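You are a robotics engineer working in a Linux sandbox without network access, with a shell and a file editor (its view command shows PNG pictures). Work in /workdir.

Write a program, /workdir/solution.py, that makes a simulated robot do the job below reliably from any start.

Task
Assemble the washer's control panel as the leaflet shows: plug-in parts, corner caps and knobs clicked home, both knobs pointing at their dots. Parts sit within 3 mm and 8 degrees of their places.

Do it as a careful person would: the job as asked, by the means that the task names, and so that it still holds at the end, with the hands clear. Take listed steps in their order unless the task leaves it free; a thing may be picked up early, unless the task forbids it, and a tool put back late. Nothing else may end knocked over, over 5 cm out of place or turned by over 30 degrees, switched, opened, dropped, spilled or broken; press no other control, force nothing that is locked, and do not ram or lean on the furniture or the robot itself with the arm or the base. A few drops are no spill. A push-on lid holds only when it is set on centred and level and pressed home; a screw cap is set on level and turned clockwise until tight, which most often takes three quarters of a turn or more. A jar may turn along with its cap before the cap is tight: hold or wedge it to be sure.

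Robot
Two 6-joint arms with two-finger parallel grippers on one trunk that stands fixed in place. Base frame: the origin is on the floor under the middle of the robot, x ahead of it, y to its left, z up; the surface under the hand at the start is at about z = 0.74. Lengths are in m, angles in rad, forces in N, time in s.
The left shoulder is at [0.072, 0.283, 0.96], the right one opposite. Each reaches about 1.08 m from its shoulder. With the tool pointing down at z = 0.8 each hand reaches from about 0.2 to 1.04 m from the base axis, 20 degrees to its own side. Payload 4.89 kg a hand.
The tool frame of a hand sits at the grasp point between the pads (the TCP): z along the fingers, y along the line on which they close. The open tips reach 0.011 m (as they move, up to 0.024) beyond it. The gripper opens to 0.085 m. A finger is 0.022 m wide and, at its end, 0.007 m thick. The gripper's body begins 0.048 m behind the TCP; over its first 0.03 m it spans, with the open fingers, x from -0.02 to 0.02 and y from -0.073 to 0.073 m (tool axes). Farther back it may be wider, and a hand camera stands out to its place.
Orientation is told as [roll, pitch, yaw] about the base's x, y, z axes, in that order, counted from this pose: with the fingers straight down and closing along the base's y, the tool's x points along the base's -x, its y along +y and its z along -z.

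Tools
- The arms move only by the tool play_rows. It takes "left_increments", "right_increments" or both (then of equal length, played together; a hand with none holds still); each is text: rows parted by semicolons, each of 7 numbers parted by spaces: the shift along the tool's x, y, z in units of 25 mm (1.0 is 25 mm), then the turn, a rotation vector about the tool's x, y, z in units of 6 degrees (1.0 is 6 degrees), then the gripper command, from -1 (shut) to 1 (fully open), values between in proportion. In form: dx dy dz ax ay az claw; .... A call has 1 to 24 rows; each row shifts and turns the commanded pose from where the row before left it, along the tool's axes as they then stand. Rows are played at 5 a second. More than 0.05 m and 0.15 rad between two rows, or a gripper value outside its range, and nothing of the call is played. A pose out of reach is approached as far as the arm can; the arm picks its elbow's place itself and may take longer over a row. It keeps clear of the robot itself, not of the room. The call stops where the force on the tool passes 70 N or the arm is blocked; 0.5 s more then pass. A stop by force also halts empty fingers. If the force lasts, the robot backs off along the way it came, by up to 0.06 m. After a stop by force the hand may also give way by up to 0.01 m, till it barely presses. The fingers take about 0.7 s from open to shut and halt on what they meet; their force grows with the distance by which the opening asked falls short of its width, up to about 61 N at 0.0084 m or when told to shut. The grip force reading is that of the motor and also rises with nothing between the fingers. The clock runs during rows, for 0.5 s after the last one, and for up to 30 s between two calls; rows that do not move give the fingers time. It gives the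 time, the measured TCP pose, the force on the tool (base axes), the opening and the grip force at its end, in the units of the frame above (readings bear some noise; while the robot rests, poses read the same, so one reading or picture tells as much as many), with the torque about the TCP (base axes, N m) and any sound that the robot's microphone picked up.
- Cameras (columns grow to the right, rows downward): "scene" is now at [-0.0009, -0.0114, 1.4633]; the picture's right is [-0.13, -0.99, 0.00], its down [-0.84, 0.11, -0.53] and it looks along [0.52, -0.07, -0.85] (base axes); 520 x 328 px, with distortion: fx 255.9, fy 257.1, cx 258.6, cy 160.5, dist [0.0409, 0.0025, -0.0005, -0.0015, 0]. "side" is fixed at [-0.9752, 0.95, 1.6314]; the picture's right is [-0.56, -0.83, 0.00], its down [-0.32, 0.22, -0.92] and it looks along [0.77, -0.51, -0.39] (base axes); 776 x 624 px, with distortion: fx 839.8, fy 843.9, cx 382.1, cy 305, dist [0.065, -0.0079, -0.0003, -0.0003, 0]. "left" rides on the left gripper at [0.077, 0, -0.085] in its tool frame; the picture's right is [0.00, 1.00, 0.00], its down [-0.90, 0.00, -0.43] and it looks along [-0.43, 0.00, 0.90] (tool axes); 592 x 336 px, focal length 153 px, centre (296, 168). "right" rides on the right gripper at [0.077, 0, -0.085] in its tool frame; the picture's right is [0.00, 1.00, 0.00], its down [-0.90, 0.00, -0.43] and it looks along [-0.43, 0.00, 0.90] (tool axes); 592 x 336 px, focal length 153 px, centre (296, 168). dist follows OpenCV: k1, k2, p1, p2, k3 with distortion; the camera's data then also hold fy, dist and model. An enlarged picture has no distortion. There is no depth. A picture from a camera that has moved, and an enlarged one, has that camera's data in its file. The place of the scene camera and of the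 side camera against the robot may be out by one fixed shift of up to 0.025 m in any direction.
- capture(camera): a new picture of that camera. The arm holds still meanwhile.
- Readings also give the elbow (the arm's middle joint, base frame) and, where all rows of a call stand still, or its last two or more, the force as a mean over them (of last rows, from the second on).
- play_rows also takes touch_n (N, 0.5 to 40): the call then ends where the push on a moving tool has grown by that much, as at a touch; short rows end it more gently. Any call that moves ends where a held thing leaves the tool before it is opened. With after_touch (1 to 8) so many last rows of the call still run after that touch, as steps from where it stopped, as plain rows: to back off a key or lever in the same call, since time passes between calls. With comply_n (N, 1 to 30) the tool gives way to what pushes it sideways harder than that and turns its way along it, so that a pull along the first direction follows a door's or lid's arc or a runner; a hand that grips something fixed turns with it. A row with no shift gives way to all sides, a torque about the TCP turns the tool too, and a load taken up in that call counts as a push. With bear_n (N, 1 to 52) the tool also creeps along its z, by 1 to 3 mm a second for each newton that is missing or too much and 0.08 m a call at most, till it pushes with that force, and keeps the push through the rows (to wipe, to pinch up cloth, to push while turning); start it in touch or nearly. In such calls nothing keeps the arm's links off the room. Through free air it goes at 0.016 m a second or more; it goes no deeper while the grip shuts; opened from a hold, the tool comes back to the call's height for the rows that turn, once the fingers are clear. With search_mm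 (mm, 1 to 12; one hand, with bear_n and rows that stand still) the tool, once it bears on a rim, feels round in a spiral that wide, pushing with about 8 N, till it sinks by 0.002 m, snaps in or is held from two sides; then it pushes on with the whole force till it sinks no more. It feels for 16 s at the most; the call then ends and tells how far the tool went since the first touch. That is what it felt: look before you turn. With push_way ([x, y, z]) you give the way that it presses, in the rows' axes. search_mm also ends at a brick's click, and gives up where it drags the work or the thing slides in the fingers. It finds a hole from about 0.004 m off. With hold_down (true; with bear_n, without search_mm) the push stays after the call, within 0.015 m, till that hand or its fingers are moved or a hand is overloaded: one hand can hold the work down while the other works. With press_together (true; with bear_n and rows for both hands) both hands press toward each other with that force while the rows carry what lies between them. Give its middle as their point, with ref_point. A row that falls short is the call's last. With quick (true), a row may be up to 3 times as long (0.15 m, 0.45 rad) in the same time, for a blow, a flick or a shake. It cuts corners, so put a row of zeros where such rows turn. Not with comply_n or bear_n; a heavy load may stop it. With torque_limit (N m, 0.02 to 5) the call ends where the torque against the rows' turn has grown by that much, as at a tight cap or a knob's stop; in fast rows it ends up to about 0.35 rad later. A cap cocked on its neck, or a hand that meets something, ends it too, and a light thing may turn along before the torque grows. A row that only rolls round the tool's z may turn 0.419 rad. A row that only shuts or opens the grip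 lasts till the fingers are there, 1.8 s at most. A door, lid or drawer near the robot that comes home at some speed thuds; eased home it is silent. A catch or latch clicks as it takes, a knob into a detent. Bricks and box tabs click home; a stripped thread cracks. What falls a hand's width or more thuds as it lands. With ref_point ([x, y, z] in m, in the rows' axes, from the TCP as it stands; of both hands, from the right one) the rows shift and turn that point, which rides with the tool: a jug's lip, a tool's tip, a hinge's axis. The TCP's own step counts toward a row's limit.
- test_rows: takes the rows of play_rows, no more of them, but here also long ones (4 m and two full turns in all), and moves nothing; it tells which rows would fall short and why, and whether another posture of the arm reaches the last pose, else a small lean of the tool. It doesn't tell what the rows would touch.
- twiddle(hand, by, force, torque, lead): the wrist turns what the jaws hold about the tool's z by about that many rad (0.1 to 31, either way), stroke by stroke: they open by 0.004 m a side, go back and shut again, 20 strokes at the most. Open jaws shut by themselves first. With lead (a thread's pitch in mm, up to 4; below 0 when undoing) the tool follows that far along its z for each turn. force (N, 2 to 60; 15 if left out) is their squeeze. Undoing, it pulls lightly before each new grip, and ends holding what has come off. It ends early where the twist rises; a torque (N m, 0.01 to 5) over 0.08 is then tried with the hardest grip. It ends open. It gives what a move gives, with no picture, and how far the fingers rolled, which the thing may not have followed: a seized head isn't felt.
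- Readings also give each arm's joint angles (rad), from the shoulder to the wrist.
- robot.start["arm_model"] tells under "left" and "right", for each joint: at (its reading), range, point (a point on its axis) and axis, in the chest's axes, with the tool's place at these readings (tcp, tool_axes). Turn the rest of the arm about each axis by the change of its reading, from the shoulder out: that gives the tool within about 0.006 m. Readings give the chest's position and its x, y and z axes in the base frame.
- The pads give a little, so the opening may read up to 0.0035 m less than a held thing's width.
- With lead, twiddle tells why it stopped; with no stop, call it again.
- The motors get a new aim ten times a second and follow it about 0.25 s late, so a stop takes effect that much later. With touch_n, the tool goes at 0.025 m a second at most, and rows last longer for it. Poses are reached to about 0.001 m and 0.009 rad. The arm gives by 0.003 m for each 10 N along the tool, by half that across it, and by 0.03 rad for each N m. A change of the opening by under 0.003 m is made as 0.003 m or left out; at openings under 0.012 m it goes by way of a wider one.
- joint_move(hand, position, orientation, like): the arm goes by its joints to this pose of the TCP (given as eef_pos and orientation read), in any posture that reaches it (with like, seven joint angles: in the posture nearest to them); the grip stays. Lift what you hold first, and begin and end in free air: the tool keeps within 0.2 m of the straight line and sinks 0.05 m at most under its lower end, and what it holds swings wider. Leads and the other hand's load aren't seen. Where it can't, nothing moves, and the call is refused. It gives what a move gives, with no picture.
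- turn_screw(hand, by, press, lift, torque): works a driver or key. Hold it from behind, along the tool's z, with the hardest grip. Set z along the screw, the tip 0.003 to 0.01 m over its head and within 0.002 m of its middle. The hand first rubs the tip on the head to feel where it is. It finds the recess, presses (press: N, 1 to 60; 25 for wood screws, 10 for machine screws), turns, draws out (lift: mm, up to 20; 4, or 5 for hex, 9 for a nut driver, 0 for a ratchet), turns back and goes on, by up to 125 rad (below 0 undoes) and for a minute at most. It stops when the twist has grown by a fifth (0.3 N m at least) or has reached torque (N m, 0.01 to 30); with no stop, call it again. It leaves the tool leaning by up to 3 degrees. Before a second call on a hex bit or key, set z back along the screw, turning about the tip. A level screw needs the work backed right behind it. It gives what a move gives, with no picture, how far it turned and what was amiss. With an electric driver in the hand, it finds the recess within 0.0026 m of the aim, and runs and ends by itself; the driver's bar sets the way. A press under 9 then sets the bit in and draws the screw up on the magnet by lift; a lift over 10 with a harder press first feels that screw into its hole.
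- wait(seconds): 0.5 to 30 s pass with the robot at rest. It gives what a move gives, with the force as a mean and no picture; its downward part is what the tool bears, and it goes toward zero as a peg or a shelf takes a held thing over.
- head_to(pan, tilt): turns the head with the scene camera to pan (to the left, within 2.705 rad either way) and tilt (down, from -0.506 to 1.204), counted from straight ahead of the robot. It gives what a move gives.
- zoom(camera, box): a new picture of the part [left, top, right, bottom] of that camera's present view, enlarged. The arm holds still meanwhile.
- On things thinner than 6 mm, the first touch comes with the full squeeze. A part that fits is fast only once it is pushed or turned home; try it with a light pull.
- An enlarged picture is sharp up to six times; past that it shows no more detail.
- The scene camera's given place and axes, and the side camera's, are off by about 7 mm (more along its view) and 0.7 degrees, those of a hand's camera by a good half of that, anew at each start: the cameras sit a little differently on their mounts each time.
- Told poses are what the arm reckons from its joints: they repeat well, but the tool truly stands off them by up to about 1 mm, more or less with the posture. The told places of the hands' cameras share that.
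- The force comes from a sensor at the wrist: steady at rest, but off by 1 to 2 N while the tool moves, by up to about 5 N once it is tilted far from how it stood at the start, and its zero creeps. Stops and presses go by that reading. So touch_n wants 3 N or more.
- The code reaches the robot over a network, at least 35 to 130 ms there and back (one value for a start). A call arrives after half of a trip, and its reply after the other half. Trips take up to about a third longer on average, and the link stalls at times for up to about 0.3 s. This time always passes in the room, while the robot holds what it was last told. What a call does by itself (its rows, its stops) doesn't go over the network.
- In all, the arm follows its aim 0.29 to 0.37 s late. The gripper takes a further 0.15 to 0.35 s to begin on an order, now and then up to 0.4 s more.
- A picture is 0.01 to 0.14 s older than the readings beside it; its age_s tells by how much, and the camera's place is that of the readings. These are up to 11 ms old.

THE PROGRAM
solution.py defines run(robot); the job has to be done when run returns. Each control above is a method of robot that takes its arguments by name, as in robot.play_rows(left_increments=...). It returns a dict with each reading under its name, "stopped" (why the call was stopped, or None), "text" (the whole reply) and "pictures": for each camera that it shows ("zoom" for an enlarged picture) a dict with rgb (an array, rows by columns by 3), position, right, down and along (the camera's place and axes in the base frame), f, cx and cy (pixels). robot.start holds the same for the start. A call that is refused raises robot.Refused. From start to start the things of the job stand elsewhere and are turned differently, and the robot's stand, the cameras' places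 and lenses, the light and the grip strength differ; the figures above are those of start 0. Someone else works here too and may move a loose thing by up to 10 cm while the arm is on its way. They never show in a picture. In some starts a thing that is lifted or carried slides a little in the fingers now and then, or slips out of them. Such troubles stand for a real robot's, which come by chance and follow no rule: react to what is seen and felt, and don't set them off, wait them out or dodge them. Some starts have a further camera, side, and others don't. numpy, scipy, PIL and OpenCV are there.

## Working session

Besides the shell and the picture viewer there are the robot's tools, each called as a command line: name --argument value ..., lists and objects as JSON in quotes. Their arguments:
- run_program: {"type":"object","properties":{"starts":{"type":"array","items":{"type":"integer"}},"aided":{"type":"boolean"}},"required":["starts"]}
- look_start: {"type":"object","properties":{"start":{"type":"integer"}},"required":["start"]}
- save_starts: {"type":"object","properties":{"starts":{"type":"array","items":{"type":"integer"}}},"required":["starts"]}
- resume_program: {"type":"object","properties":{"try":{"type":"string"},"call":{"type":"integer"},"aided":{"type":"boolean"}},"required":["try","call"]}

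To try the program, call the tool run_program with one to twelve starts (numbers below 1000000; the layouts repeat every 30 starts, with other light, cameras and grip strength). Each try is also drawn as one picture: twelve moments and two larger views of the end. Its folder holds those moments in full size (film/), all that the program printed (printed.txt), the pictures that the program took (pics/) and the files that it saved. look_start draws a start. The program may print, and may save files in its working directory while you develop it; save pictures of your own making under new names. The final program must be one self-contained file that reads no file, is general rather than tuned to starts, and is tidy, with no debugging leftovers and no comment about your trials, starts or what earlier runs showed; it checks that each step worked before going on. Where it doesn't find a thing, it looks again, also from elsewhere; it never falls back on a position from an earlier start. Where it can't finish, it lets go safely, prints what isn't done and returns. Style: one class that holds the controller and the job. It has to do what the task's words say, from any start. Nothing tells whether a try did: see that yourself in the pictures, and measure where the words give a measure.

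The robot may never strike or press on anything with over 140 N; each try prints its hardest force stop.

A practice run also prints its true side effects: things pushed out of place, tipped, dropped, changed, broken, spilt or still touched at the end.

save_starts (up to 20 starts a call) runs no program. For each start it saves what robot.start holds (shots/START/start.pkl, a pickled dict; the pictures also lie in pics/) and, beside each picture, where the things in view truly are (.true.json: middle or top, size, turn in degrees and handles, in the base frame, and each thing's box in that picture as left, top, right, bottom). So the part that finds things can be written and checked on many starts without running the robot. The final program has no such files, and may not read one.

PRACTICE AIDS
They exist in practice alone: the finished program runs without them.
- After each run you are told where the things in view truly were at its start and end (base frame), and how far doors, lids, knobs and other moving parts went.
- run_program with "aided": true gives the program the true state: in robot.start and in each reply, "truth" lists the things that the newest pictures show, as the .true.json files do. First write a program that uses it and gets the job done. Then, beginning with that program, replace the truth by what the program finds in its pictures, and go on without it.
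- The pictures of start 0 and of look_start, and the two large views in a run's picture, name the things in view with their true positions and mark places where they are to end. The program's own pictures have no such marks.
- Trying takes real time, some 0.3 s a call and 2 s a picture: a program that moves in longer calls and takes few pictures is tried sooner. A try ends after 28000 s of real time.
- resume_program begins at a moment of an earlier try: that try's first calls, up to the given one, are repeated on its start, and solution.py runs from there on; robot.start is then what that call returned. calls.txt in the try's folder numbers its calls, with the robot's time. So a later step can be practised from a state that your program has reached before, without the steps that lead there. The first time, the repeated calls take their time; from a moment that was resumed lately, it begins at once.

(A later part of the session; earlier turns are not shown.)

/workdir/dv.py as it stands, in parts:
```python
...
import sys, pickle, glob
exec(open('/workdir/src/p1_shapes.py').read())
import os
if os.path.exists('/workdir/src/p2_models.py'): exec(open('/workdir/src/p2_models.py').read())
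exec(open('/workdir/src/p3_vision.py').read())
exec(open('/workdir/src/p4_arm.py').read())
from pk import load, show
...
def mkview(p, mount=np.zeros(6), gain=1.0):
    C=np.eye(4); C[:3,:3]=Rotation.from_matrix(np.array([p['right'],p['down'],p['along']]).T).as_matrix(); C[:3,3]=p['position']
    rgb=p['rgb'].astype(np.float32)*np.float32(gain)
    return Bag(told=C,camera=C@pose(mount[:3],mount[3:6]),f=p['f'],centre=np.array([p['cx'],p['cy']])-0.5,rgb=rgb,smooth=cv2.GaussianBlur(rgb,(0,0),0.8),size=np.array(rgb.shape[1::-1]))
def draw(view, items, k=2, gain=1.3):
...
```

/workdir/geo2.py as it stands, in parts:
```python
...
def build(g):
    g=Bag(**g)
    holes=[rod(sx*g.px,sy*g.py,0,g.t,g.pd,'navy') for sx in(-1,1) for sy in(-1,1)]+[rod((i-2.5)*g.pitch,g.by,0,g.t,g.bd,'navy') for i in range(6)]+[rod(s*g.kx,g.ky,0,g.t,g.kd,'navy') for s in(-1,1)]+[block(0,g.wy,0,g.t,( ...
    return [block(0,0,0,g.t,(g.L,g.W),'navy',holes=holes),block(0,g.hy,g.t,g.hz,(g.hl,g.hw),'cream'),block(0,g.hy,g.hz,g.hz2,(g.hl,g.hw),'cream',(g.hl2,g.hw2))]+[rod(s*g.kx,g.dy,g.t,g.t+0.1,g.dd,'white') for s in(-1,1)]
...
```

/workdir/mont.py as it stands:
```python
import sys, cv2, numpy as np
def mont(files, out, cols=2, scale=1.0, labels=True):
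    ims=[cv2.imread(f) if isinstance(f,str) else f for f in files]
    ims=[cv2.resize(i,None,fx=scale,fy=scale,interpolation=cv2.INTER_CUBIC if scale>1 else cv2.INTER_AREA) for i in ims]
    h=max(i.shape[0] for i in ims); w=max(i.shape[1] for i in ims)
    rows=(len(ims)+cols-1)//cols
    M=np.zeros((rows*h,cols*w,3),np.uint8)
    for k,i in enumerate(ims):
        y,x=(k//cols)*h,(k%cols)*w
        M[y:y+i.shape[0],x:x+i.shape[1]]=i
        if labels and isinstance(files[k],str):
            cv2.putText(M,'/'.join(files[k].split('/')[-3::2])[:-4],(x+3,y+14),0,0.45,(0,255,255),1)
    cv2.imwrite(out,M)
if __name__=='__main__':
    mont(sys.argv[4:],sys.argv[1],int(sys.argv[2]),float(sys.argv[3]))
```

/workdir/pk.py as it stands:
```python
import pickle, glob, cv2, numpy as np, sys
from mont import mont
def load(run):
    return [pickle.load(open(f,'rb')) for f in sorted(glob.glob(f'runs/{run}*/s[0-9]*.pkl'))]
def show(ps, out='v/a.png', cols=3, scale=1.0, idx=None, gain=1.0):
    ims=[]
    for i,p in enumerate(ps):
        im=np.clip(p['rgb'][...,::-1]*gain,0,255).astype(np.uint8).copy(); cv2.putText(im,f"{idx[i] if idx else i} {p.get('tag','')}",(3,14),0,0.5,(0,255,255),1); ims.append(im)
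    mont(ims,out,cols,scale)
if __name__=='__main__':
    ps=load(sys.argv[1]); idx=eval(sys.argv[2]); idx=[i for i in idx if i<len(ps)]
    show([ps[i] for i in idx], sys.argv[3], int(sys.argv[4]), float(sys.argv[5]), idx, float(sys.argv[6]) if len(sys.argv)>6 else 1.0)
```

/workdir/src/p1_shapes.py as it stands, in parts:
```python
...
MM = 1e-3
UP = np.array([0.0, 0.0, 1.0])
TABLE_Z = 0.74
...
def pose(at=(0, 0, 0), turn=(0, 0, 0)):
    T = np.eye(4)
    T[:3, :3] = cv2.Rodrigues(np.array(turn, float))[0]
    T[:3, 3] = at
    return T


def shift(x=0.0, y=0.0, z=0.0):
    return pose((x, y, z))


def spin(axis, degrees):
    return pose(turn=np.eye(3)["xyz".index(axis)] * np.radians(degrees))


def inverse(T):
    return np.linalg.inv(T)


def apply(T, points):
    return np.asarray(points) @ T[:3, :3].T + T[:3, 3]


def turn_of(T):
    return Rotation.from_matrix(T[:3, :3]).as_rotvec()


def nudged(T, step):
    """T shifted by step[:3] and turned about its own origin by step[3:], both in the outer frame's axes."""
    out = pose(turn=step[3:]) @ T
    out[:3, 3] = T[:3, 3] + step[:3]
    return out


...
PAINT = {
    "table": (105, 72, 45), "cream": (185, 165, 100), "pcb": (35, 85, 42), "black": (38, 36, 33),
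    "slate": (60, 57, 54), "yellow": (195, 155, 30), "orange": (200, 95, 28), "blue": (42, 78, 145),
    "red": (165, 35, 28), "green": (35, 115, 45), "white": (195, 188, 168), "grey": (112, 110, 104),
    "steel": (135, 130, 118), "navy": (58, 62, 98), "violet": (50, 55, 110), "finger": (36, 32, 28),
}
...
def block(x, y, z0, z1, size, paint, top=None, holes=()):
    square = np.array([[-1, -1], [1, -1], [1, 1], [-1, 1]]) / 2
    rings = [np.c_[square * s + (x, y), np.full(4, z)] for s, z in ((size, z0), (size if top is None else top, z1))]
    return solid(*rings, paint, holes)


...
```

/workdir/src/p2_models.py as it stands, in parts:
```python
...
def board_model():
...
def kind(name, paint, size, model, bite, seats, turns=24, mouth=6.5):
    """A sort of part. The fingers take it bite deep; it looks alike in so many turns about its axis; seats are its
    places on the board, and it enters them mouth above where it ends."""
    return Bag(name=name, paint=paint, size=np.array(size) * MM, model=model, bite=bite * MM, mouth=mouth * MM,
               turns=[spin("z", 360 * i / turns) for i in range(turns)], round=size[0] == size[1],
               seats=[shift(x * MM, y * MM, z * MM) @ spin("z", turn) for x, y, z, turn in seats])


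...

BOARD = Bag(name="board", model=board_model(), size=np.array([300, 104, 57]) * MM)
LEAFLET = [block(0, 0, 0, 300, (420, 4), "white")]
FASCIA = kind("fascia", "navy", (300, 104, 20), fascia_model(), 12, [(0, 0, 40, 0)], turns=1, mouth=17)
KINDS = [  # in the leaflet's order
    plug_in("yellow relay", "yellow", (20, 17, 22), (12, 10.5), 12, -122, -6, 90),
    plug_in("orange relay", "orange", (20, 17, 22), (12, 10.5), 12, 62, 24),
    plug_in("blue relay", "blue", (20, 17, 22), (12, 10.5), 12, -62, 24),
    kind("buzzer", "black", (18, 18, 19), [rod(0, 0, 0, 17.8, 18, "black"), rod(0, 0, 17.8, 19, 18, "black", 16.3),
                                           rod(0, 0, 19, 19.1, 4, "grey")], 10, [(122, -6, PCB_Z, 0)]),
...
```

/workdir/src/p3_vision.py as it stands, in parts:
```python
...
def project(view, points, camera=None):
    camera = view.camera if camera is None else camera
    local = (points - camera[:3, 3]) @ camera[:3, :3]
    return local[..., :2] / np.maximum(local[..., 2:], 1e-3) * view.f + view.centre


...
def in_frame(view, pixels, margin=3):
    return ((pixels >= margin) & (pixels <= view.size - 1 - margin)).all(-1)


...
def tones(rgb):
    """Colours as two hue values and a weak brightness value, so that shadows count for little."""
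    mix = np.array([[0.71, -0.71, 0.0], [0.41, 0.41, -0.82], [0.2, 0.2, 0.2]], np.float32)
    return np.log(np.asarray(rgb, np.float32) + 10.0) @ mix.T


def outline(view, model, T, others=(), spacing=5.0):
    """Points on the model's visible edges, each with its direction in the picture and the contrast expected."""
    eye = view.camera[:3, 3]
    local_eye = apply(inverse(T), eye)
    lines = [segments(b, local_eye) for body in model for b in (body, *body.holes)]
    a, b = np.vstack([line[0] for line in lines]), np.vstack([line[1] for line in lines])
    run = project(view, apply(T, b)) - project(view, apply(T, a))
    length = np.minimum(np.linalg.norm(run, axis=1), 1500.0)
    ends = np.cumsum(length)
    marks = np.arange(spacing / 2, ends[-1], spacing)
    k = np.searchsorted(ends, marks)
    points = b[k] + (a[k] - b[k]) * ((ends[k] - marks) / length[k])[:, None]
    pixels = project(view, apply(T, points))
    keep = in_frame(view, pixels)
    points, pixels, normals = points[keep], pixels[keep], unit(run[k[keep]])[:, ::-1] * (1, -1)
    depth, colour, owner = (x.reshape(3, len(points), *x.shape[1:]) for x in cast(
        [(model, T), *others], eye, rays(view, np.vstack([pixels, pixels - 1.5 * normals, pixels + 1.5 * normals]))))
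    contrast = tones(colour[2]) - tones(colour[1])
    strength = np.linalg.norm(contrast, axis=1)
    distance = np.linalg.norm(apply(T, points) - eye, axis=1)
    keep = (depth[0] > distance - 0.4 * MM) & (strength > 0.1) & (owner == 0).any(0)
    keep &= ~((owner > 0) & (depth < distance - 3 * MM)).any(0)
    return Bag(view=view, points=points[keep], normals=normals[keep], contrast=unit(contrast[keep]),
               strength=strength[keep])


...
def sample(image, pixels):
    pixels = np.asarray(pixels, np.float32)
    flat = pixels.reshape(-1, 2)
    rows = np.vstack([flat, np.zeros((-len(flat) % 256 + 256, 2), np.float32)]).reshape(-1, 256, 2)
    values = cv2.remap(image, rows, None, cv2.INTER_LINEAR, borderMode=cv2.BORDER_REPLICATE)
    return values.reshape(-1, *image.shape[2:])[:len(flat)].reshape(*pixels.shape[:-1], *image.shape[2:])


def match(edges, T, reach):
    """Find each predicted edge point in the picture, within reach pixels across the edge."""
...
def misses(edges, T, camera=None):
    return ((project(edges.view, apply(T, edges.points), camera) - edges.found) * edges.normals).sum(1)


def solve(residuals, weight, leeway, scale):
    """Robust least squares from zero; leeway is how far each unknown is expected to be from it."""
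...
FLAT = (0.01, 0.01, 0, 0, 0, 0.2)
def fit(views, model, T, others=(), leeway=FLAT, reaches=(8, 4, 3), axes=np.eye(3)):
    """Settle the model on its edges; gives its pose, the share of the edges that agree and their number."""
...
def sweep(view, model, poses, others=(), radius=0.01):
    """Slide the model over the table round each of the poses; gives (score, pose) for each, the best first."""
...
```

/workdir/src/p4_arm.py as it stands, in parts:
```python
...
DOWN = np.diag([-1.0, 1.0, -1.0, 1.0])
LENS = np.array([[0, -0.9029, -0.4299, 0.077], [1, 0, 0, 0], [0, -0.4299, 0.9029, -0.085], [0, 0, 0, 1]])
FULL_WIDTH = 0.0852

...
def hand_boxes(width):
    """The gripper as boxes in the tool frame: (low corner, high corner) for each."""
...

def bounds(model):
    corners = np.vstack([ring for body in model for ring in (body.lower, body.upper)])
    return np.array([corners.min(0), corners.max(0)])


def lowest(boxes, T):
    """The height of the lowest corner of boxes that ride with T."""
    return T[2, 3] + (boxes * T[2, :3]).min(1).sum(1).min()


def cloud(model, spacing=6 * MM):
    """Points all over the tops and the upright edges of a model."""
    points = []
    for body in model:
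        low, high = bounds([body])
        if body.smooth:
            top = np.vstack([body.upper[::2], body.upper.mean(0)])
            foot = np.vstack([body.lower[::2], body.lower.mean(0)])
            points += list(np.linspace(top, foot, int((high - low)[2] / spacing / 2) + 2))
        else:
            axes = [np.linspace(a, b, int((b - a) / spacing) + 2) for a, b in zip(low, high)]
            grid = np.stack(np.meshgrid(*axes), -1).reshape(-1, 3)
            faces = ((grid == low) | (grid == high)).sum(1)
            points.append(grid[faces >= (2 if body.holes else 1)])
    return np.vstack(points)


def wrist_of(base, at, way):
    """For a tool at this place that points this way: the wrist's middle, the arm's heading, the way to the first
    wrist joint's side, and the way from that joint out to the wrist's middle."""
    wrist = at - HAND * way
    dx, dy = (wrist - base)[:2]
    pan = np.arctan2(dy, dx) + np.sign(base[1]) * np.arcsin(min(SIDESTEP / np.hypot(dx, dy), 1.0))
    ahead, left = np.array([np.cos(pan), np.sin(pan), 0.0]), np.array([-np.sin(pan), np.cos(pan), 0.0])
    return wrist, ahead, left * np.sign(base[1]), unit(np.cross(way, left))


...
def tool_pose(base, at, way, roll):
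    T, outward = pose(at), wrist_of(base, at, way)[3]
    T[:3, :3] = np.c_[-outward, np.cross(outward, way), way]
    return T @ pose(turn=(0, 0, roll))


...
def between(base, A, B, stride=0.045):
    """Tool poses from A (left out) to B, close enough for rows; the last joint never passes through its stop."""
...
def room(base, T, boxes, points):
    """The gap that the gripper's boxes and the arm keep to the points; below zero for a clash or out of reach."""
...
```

View /workdir/v/a.png

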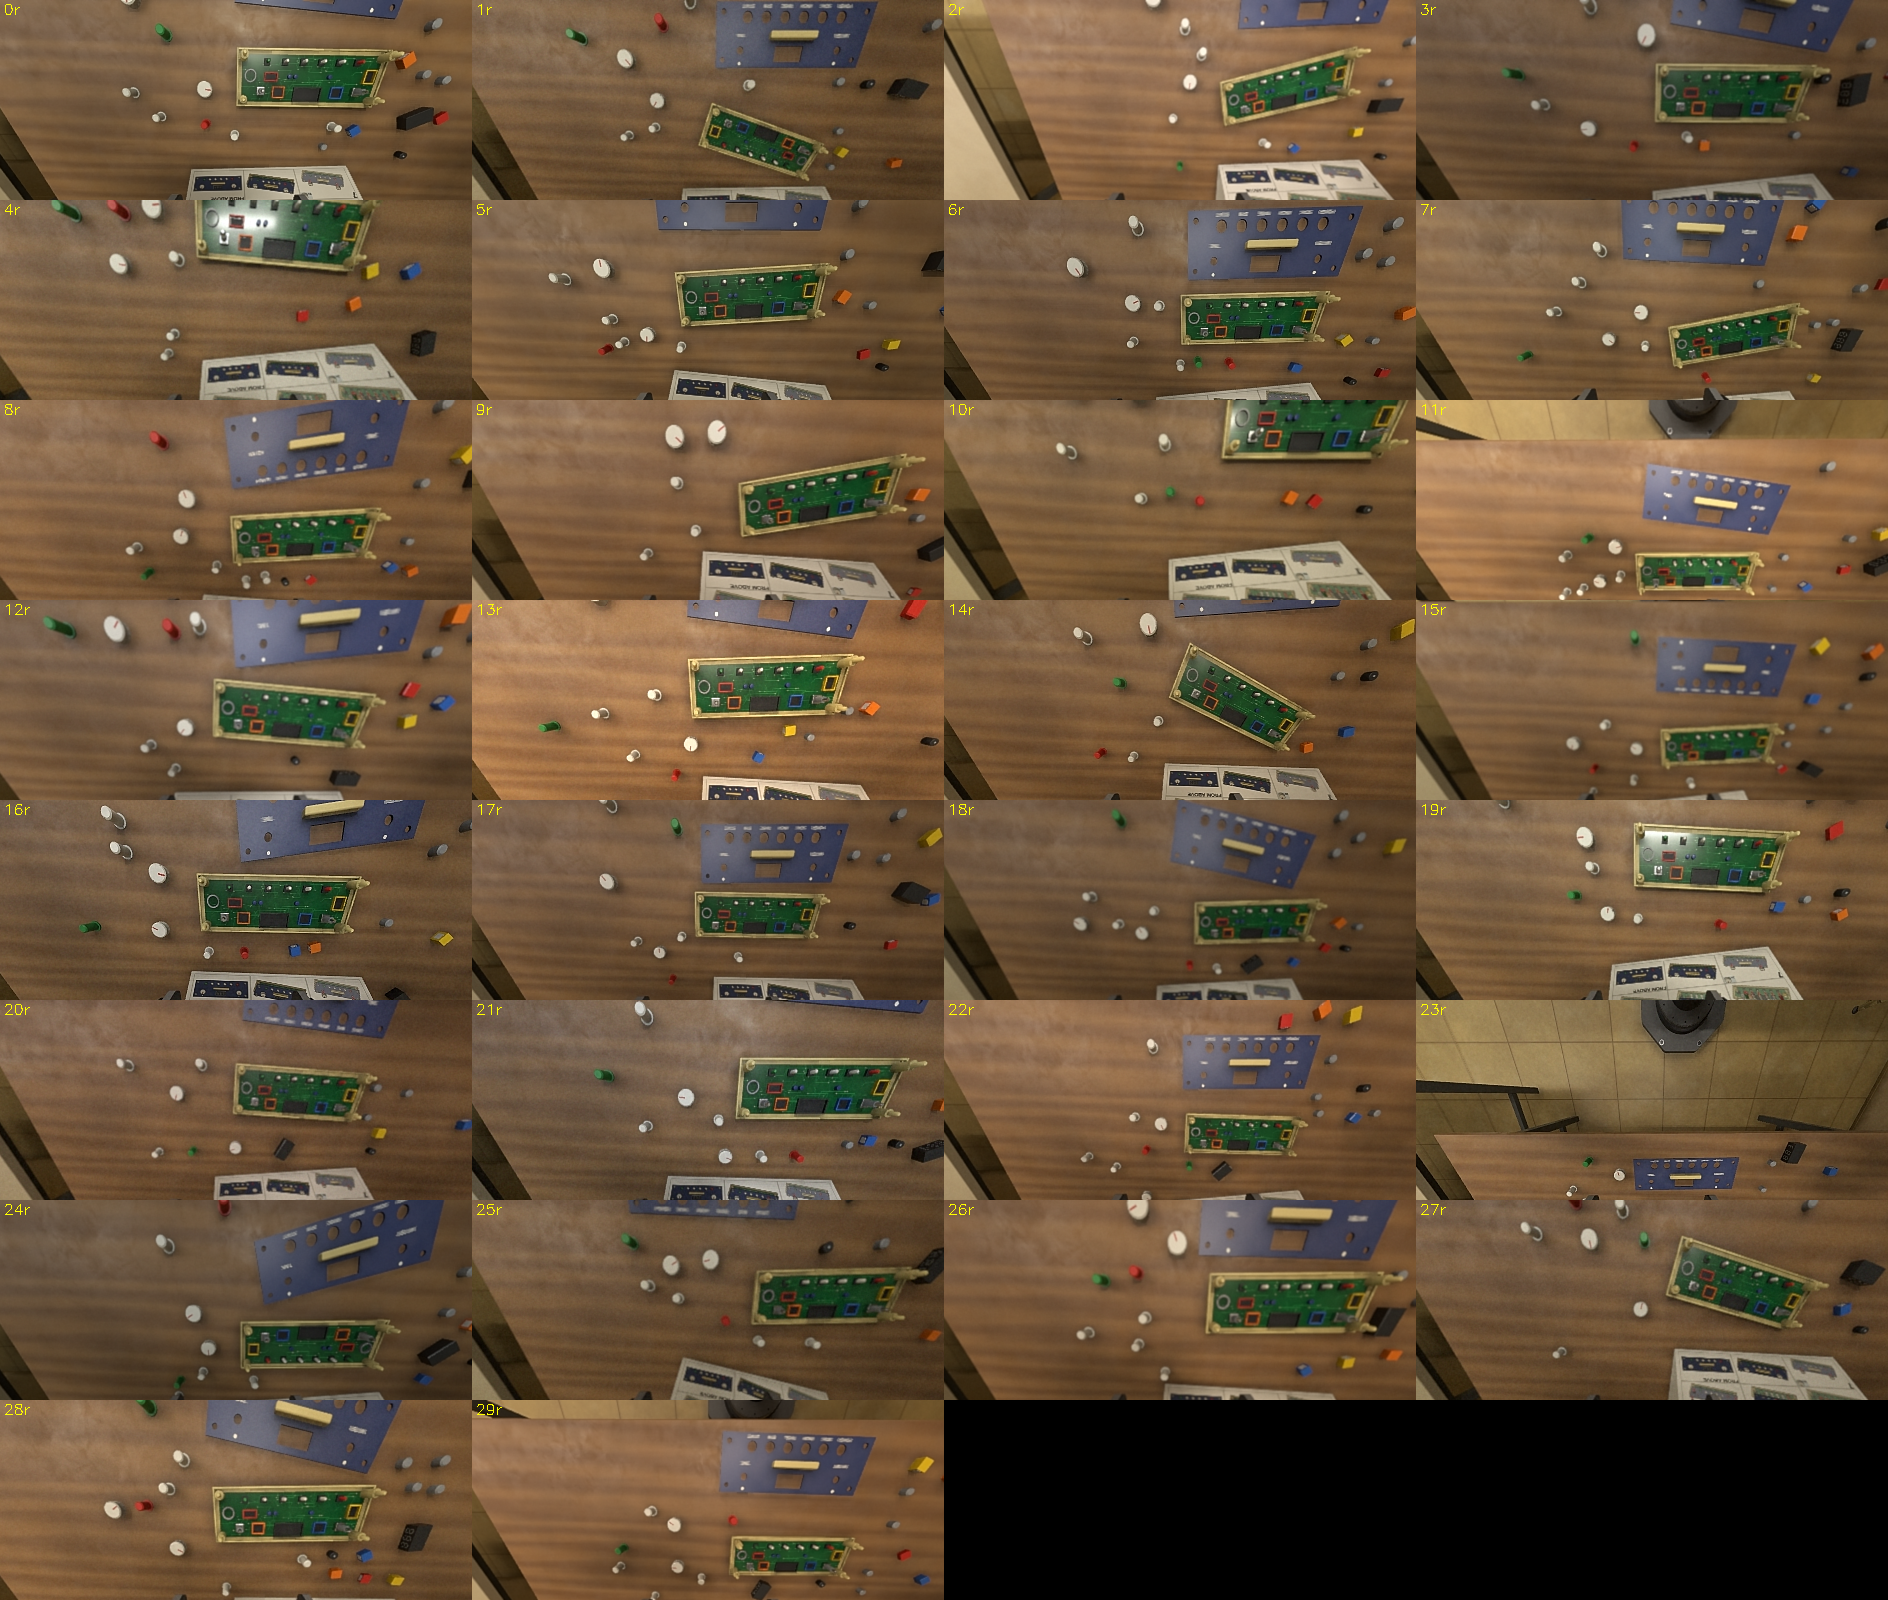

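```bash
cd /workdir && cat > src/p5_control.py <<'E'


class PanelAssembler:
    """Assembles the control panel, by the hand cameras and the wrist's force."""

    CRUISE = TABLE_Z + 0.08  # the height that all of a travelling hand stays above

    def __init__(self, robot):
        self.robot, self.now = robot, robot.start
        chest = np.array(self.now["chest position"])
        self.base = {hand: chest + self.now["arm_model"][hand]["point"][0] for hand in ("left", "right")}
        self.aim = {hand: self.tool(hand) for hand in self.base}
        self.opening = {hand: FULL_WIDTH for hand in self.base}
        self.mount = {hand: np.eye(4) for hand in self.base}
        self.board = self.leaflet = self.load = None
        self.seated, self.loose = [], []

    # ------------------------------------------------------------ moving

    def tool(self, hand):
        T = pose(self.now[hand + "_eef_pos"])
        T[:3, :3] = Rotation.from_euler("xyz", self.now[hand + "_orientation"]).as_matrix()
        return T @ DOWN

    def play(self, hand, poses, **options):
        """Lead the tool through the poses; gives why it stopped early, or None."""
        claw = 2 * self.opening[hand] / FULL_WIDTH - 1
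        for first in range(0, len(poses), 24):
            rows = []
            for T in poses[first:first + 24]:
                step, self.aim[hand] = inverse(self.aim[hand]) @ T, T
                row = (*step[:3, 3] / 0.025, *turn_of(step) / np.radians(6), claw)
                rows.append(" ".join(f"{value:.6f}" for value in row))
            self.now = self.robot.play_rows(**{hand + "_increments": ";".join(rows)}, **options)
            if self.now["stopped"]:
                return self.now["stopped"]
        return None

    def move(self, hand, *stations):
        """Go through free air from station to station, and make sure of the last one."""
        for _ in range(3):
            legs = zip((self.aim[hand], *stations), stations)
            poses = [T for A, B in legs for T in between(self.base[hand], A, B)]
            stopped = self.play(hand, poses + poses[-1:])
            there, stations = self.tool(hand), stations[-1:]
            miss, twist = np.abs(there - poses[-1])[:3, 3].max(), np.linalg.norm(turn_of(inverse(there) @ poses[-1]))
            if not stopped and miss < 1.5 * MM and twist < 0.015:
                return
            self.aim[hand] = there
            if stopped or miss > 0.02:
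                break
        if stopped or miss > 3 * MM or twist > 0.04:
            raise RuntimeError(f"the {hand} arm did not get there ({stopped or 'it fell short'})")

    def outfit(self, hand):
        """The boxes of a gripper and of what it holds."""
        if not self.load or self.load.hand != hand:
            return hand_boxes(self.opening[hand])
        corners = apply(self.load.held, cloud(self.load.kind.model, 0.05))
        return np.vstack([hand_boxes(self.load.width), [[corners.min(0), corners.max(0)]]])

    def route(self, hand, start, goal):
        """Stations that lead up, across and down to the goal clear of everything, or None."""
        base, boxes, points = self.base[hand], self.outfit(hand), self.obstacles()
        for height in self.CRUISE + np.array([0.0, 0.04, 0.1, 0.17, 0.24]):
            A, B = (shift(z=max(0.0, height - lowest(boxes, T))) @ T for T in (start, goal))
            straight = between(base, A, B)
            for bend in (0.0, -0.1, 0.1, -0.2):
                M = shift(bend) @ straight[len(straight) // 2]
                path = between(base, A, M) + between(base, M, B) if bend else straight
                if all(lowest(boxes, T) > self.CRUISE - 0.01 and room(base, T, boxes, points) > 0.01 for T in path):
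                    return [A, M, B, goal] if bend else [A, B, goal]
        return None

    def travel(self, hand, goal):
        self.park("left" if hand == "right" else "right")
        stations = self.route(hand, self.aim[hand], goal)
        if not stations:
            raise RuntimeError(f"the {hand} arm has no clear way")
        self.move(hand, *stations)

    def park(self, hand):
        base = self.base[hand]
        rest = tool_pose(base, np.array([0.4, base[1] * 1.2, TABLE_Z + 0.33]), -UP, 0.0)
        if np.linalg.norm(self.aim[hand][:3, 3] - rest[:3, 3]) > 0.02:
            self.move(hand, *self.route(hand, self.aim[hand], rest) or [rest])

    def grip(self, hand, width):
        self.opening[hand] = min(width, FULL_WIDTH)
        self.play(hand, [self.aim[hand]] * 2)
        return self.now[hand + "_grip_width"]

    # ------------------------------------------------------------ looking

    def look(self, hand, point=None, radius=0.02):
        """An enlarged picture round a point or, without one, of all that the fingers leave free."""
        box = np.array([127.0, 0.0, 465.0, 192.0])
        if point is not None:
            x, y, depth = apply(inverse(self.tool(hand) @ LENS @ self.mount[hand]), point)
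            half = FRAME / 2 * np.clip(2 * FOCAL * radius / depth / FRAME[1], 1 / 6, 0.9)
            middle = np.clip(FRAME / 2 + FOCAL * np.array([x, y]) / depth, half, FRAME - half)
            box = np.r_[middle - half, middle + half]
        shot = self.robot.zoom(camera=hand, box=[float(edge) for edge in box])["pictures"]["zoom"]
        told, rgb = pose(shot["position"]), shot["rgb"].astype(np.float32)
        told[:3, :3] = Rotation.from_matrix(np.c_[shot["right"], shot["down"], shot["along"]]).as_matrix()
        tool = told @ inverse(LENS)
        return Bag(camera=told @ self.mount[hand], tool=tool, f=shot["f"], size=np.array(rgb.shape[1::-1]),
                   centre=np.array([shot["cx"], shot["cy"]]) - 0.5, rgb=rgb, smooth=cv2.GaussianBlur(rgb, (0, 0), 0.8),
                   fingers=(finger_model(self.now[hand + "_grip_width"]), tool))

    def stand_over(self, hand, point, distance, headings, angles=(10, 25), lean=0):
        """Bring the camera to where it sees the point from this far; of the headings the first that will do."""
        base, boxes, points = self.base[hand], self.outfit(hand), self.obstacles()
        for heading in headings:
            for angle in np.radians(angles):
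                sight = LENS[:3, 3] + distance * np.array([-np.sin(angle), 0, np.cos(angle)])
                T = shift(*point) @ spin("z", heading) @ spin("y", lean) @ DOWN @ shift(*-sight)
                if room(base, T, boxes, points) > 0.015 and self.route(hand, self.aim[hand], T):
                    self.travel(hand, T)
                    return True
        return False

    def obstacles(self):
        points = [np.zeros((1, 3))]
        if self.leaflet is not None:
            points.append(apply(self.leaflet, LEAFLET.cloud))
        if self.board is not None:
            points.append(apply(self.board, BOARD.cloud))
        return np.vstack(points)

    def find_board(self):
        for x in (0.5, 0.75, 0.35):
            for hand, y in (("right", -0.1), ("left", 0.1)):
                if self.stand_over(hand, (x, y, TABLE_Z), 0.45, (0, -40, 40)):
                    view = self.look(hand)
                    found = find_plate(view, BOARD, "pcb")
                    if found.share > 0.4:
                        self.board = found.pose
                        return
        raise RuntimeError("the control board was not found")

    def calibrate(self, hand):
        """Learn how the camera sits on its mount, from views of the board from all sides."""
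        sightings = []
        for heading, lean in ((-150, 0), (-75, 0), (0, 0), (0, -20), (75, 0), (150, 0)):
            if self.stand_over(hand, self.board[:3, 3], 0.26, (heading, heading + 20, heading - 20), lean=lean):
                view = self.look(hand)
                guess = sweep(view, BOARD.model, [self.board @ spin("z", a) for a in (-2, 0, 2)], radius=0.02)[0][1]
                found = fit([view], BOARD.model, guess, leeway=(0.01,) * 3 + (0.02,) * 3, reaches=(6, 4, 3))
                print(heading, lean, found.share, found.count)
                if found.share > 0.35:
                    sightings.append((view, found.pose))
        if len(sightings) < 3:
            raise RuntimeError(f"the {hand} camera did not see the board well")
        for scale in (20.0, 1.5, 1.0):
            sets = [match(outline(view, BOARD.model, T), T, 3) for view, T in sightings]

            def residuals(x):
                board, change = nudged(self.board, x[:6]), pose(x[6:9], x[9:])
                return np.concatenate([misses(edges, board, edges.view.camera @ change) for edges in sets])

            x = solve(residuals, np.concatenate([edges.weight for edges in sets]), FLAT + (0.01,) * 6, scale)
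            self.board, change = nudged(self.board, x[:6]), pose(x[6:9], x[9:])
            self.mount[hand] = self.mount[hand] @ change
            for view, _ in sightings:
                view.camera = view.camera @ change
            sightings = [(view, self.board) for view, _ in sightings]
            print(np.round(x * 1000, 2), np.median(np.abs(residuals(np.zeros(12)))))
E
cat >> src/p3_vision.py <<'E'


# ---------------------------------------------------------------- finding things on the table


def top_view(view, z, pixel=1.5 * MM, reach=0.45):
    """The picture laid out on a level plane: its colours, where they are valid, and each cell's place."""
    eye = view.camera[:3, 3]
    line = np.arange(-1, 1, pixel / min(reach, 1.2 * (eye[2] - z))) * min(reach, 1.2 * (eye[2] - z))
    places = np.stack(np.meshgrid(eye[0] + line, eye[1] + line, [z], indexing="ij"), -1)[:, :, 0]
    pixels = project(view, places)
    return sample(view.smooth, pixels), in_frame(view, pixels, 1), places


def find_plate(view, thing, paint):
    """The board or the fascia, by the large patch of its colour."""
    colours, valid, places = top_view(view, TABLE_Z + 0.008, 3 * MM)
    toned = tones(colours)[..., :2]
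    table, own = tones(PAINT["table"])[:2], tones(PAINT[paint])[:2]
    mask = valid & (np.linalg.norm(toned - own, axis=2) < np.linalg.norm(toned - table, axis=2))
    mask = cv2.morphologyEx(mask.astype(np.uint8), cv2.MORPH_CLOSE, np.ones((5, 5), np.uint8))
    count, labels = cv2.connectedComponents(cv2.morphologyEx(mask, cv2.MORPH_OPEN, np.ones((5, 5), np.uint8)))
    best = Bag(pose=None, share=0.0)
    for label in range(1, count):
        patch = places[labels == label][:, :2].astype(np.float32)
        (x, y), sides, heading = cv2.minAreaRect(patch)
        if 0.18 < max(sides) < 0.38 and 0.05 < min(sides) < 0.16:
            heading += 90 * (sides[0] < sides[1])
            poses = [shift(x, y, TABLE_Z) @ spin("z", heading + half + a) for half in (0, 180) for a in range(-6, 7, 2)]
            for _, guess in sweep(view, thing.model, poses, radius=0.012 + abs(0.3 - max(sides)) / 2)[:3]:
                found = fit([view], thing.model, guess, reaches=(5, 3, 3))
                best = found if found.share > best.share and found.count > 100 else best
    return best
E
python3 - <<'E'
import re
s=open('/workdir/src/p4_arm.py').read()
# bounds/cloud belong to the shapes
i=s.index('def bounds(model):'); j=s.index('def lowest(')
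b=s[i:j]; s=s[:i]+s[j:]
i=s.index('def cloud('); j=s.index('def wrist_of(')
c=s[i:j]; s=s[:i]+'''def finger_model(width):
    return [block(*box.mean(0)[:2], *box[:, 2], (box[1] - box[0])[:2], "finger") for box in hand_boxes(width)[:6] / MM]


'''+s[j:]
s=s.replace("FULL_WIDTH = 0.0852","FRAME, FOCAL = np.array([592.0, 336.0]), 152.8\nFULL_WIDTH = 0.0852")
open('/workdir/src/p4_arm.py','w').write(s)
open('/workdir/src/p1_shapes.py','a').write('\n\n'+b+c.rstrip()+'\n')
s=open('/workdir/src/p2_models.py').read()
s=s.replace('''BOARD = Bag(name="board", model=board_model(), size=np.array([300, 104, 57]) * MM)
LEAFLET = [block(0, 0, 0, 300, (420, 4), "white")]
''','''def fixture(model, spacing):
    return Bag(model=model, cloud=cloud(model, spacing))


BOARD = fixture(board_model(), 8 * MM)
LEAFLET = fixture([block(0, 0, 0, 300, (420, 4), "white")], 15 * MM)
''')
open('/workdir/src/p2_models.py','w').write(s)
s=open('/workdir/src/p3_vision.py').read()
s=s.replace("[(model, T), *others], eye,","[(model, T), view.fingers, *others], eye,")
open('/workdir/src/p3_vision.py','w').write('\n'+s if not s.startswith('\n\n') else s)
s=open('/workdir/dv.py').read()
s=s.replace("return Bag(told=C,","return Bag(fingers=([],np.eye(4)),tool=C@inverse(LENS),told=C,")
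open('/workdir/dv.py','w').write(s)
E
cat > t3.py <<'E'
from dv import *
import json,time
for s in range(30):
    d=pickle.load(open(f'shots/{s}/start.pkl','rb'))
    tr=[t for f in glob.glob(f'shots/{s}/pics/*.true.json') for t in json.load(open(f))['things']]
    o='%2d'%s
    for thing,paint,name in((BOARD,'pcb','control board'),(FASCIA,'navy','panel fascia')):
      b=[t for t in tr if t['name']==name][0]
      for h in('left','right'):
        v=mkview(d['pictures'][h]); t=time.time(); f=find_plate(v,thing,paint)
        o+=' | %.2f'%f.share+(' %3.0f %3.0f %4.0f'%(*((f.pose[:2,3]-b['centre'][:2])*1000),(np.degrees(turn_of(f.pose)[2])-b['yaw']+180)%360-180) if f.pose is not None else ' '*13)+' %.1fs'%(time.time()-t)
    print(o)
E
python3 t3.py
```

```text
 0 | 0.59  -1  -4    0 0.3s | 0.66  -4   3    0 0.2s | 0.84  -3  -2    1 0.2s | 0.15 166  13    5 0.2s
 1 | 0.00              0.0s | 0.64   6   1    0 0.2s | 0.92  -4  -5   -0 0.2s | 0.92   5   1   -0 0.4s
 2 | 0.64   5  -3   -0 0.2s | 0.61  -1   1    0 0.2s | 0.16 389 -90    5 0.3s | 0.16 218   1   10 0.2s
 3 | 0.73   9   1    0 0.7s | 0.64   4   1   -0 0.2s | 0.92  11   2   -0 0.3s | 0.16 155 -17    8 0.2s
 4 | 0.00              0.0s | 0.00              0.0s | 0.00              0.0s | 0.19 156  40  -12 0.2s
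 5 | 0.68  -6  -1   -1 0.3s | 0.71   1  -3    0 0.2s | 0.84  -6   1   -1 0.2s | 0.15 176  -8    3 0.2s
 6 | 0.00              0.0s | 0.66   3  -1    0 0.2s | 0.00              0.0s | 0.92   3  -1    0 0.3s
 7 | 0.00              0.0s | 0.63  -6  -5    1 0.2s | 0.00              0.0s | 0.84  -2  -5    0 0.3s
 8 | 0.69  -0  -1   -0 0.2s | 0.63   1  -1    0 0.2s | 0.80   1   0   -0 0.1s | 0.86   0  -1   -0 0.4s
 9 | 0.00              0.0s | 0.62   2  -1   -0 0.2s | 0.00              0.0s | 0.00              0.0s
10 | 0.00              0.0s | 0.00              0.0s | 0.00              0.0s | 0.00              0.0s
11 | 0.52  -0   2    0 0.2s | 0.58   3  -1    1 0.2s | 0.80  -0   2    0 0.1s | 0.91   0  -2   -0 0.1s
12 | 0.62  -0   7    0 0.2s | 0.55  -5   1    0 0.2s | 0.85   2   5   -0 0.3s | 0.29 384 -151   -4 0.5s
13 | 0.68   6   0    0 0.3s | 0.67   6  -1    1 0.2s | 0.00              0.0s | 0.00              0.0s
14 | 0.00              0.0s | 0.70  -0  -7   -0 0.2s | 0.00              0.0s | 0.00              0.0s
15 | 0.66  -1   0   -0 0.3s | 0.61  -2   1    0 0.2s | 0.87  -0   1   -1 0.2s | 0.89  -3  -0   -0 0.1s
16 | 0.67   3   4    0 0.2s | 0.66  -1   1    0 0.2s | 0.79   6   3   -0 0.4s | 0.31 350 -121  171 0.5s
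17 | 0.67   7  -2    1 0.3s | 0.60  -2   2    0 0.2s | 0.85   7  -2    1 0.5s | 0.91  -2   2    0 0.3s
18 | 0.56   4 -10   -1 0.2s | 0.67   2  -6   -1 0.2s | 0.76   2 -10    1 0.3s | 0.84   4  -5    0 0.3s
19 | 0.69  -4   5   -1 0.3s | 0.62   2  -2   -0 0.3s | 0.22 207  58 -179 0.2s | 0.17 153  13 -177 0.2s
20 | 0.65   2   3    0 0.3s | 0.61   1   8    0 0.2s | 0.22 227  51    1 0.4s | 0.14  47   7 -169 0.3s
21 | 0.63   2  -4   -0 0.3s | 0.72  -1   1   -0 0.2s | 0.24 229 -13    4 0.3s | 0.19 184   9    4 0.2s
22 | 0.59   8  -0   -0 0.3s | 0.64  -2   6    0 0.2s | 0.90   6   1   -0 0.3s | 0.91  -3   5   -0 0.1s
23 | 0.00              0.0s | 0.48  -2   0    1 0.2s | 0.00              0.0s | 0.89   0  -2   -0 0.1s
24 | 0.67   1   0   -0 0.3s | 0.69   2  -1   -1 0.2s | 0.91   1   1    0 0.4s | 0.85   5  -3    0 0.3s
25 | 0.59   3  -1    0 0.2s | 0.63  -4   2    0 0.2s | 0.17 179 249 -177 0.2s | 0.18 190 255    5 0.2s
26 | 0.00              0.0s | 0.65  -2   5    0 0.2s | 0.00              0.0s | 0.00              0.0s
27 | 0.74  -1  -2   -0 0.3s | 0.70   1  -2    0 0.2s | 0.24 160  42  -13 0.2s | 0.18 215  94  167 0.2s
28 | 0.00              0.0s | 0.64   1   5    1 0.2s | 0.00              0.0s | 0.16 162 -25 -168 0.2s
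29 | 0.59  -1  -5    0 0.3s | 0.62   0   2   -0 0.2s | 0.00              0.0s | 0.91  -0   1    0 0.2s
```

```bash
cd /workdir && mkdir -p dev && cat > dev/hooks.py <<'E'


# ---- development hooks (never part of the final program)
import pickle, sys, time, traceback
_look = PanelAssembler.look
_count = [0]
def _saving_look(self, hand, *a, **k):
    view = _look(self, hand, *a, **k)
    view.n = _count[0]
    caller = '/'.join(f.name for f in traceback.extract_stack()[-4:-1])
    pickle.dump(dict(rgb=view.rgb.astype(np.uint8), camera=view.camera, tool=view.tool, f=view.f, centre=view.centre, hand=hand,
                     width=self.now[hand + '_grip_width'], tag=caller, board=self.board, leaflet=self.leaflet, clock=self.now['clock'],
                     load=self.load and (self.load.kind.name, self.load.held), seated=[(p.kind.name, p.seat) for p in self.seated]),
                open('v%03d.pkl' % _count[0], 'wb'))
    _count[0] += 1
    return view
PanelAssembler.look = _saving_look
def show(T):
    return '%s %s' % (np.round(T[:3, 3] * 1000, 1), np.round(np.degrees(turn_of(T)), 1))
E
cat > dev/r1.py <<'E'
def run(robot):
    job = PanelAssembler(robot)
    job.CRUISE = 0.74 + 0.2
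    job.find_board(); print('board', show(job.board), job.now['clock'])
    job.CRUISE = 0.74 + 0.08
    b = job.board[:3, 3].copy()
    for hand, ys in (('right', (-0.36, -0.03)), ('left', (0.03, 0.36))):
        job.calibrate(hand); print(hand, 'board', show(job.board), 'mount', show(job.mount[hand]), job.now['clock'])
        for dy in ys:
            for dx in (-0.17, 0.1):
                if job.stand_over(hand, b + (dx, dy, 0), 0.42, (0, -30, 30), angles=(0, 15, 30)):
                    job.look(hand)
                else: print('no view', hand, dx, dy)
    print(job.now['clock'])
E
cat > build.sh <<'E'
#!/bin/bash
# build.sh [devfile...]: without arguments the final program
cd /workdir
cat src/p[0-9]_*.py > solution.py
if [ $# -gt 0 ]; then cat dev/hooks.py "$@" >> solution.py; fi
python3 -c "import ast;ast.parse(open('/workdir/solution.py').read())" && wc -l solution.py
E
chmod +x build.sh; ./build.sh dev/r1.py
cat >> dv.py <<'E'
def views(run, start=None):
    out=[]
    for f in sorted(glob.glob(f'/workdir/runs/{run}_start{start if start is not None else "*"}/v[0-9]*.pkl')):
        d=pickle.load(open(f,'rb')); rgb=d.pop('rgb').astype(np.float32)
        out.append(Bag(**d,rgb=rgb,smooth=cv2.GaussianBlur(rgb,(0,0),0.8),size=np.array(rgb.shape[1::-1]),fingers=(finger_model(d['width']),d['tool']),n=int(f[-7:-4]),file=f))
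    return out
def bgr(v,gain=1.0,text=None):
    im=np.clip(v.rgb[...,::-1]*gain,0,255).astype(np.uint8).copy()
    cv2.putText(im,text or f"{v.n} {v.hand[0]} {v.tag[-30:]}",(3,14),0,0.5,(0,255,255),1); return im
KIND={k.name:k for k in KINDS}
def showT(T): return '%s %s' % (np.round(T[:3, 3] * 1000, 1), np.round(np.degrees(turn_of(T)), 1))
E
```

```text
730 solution.py
```

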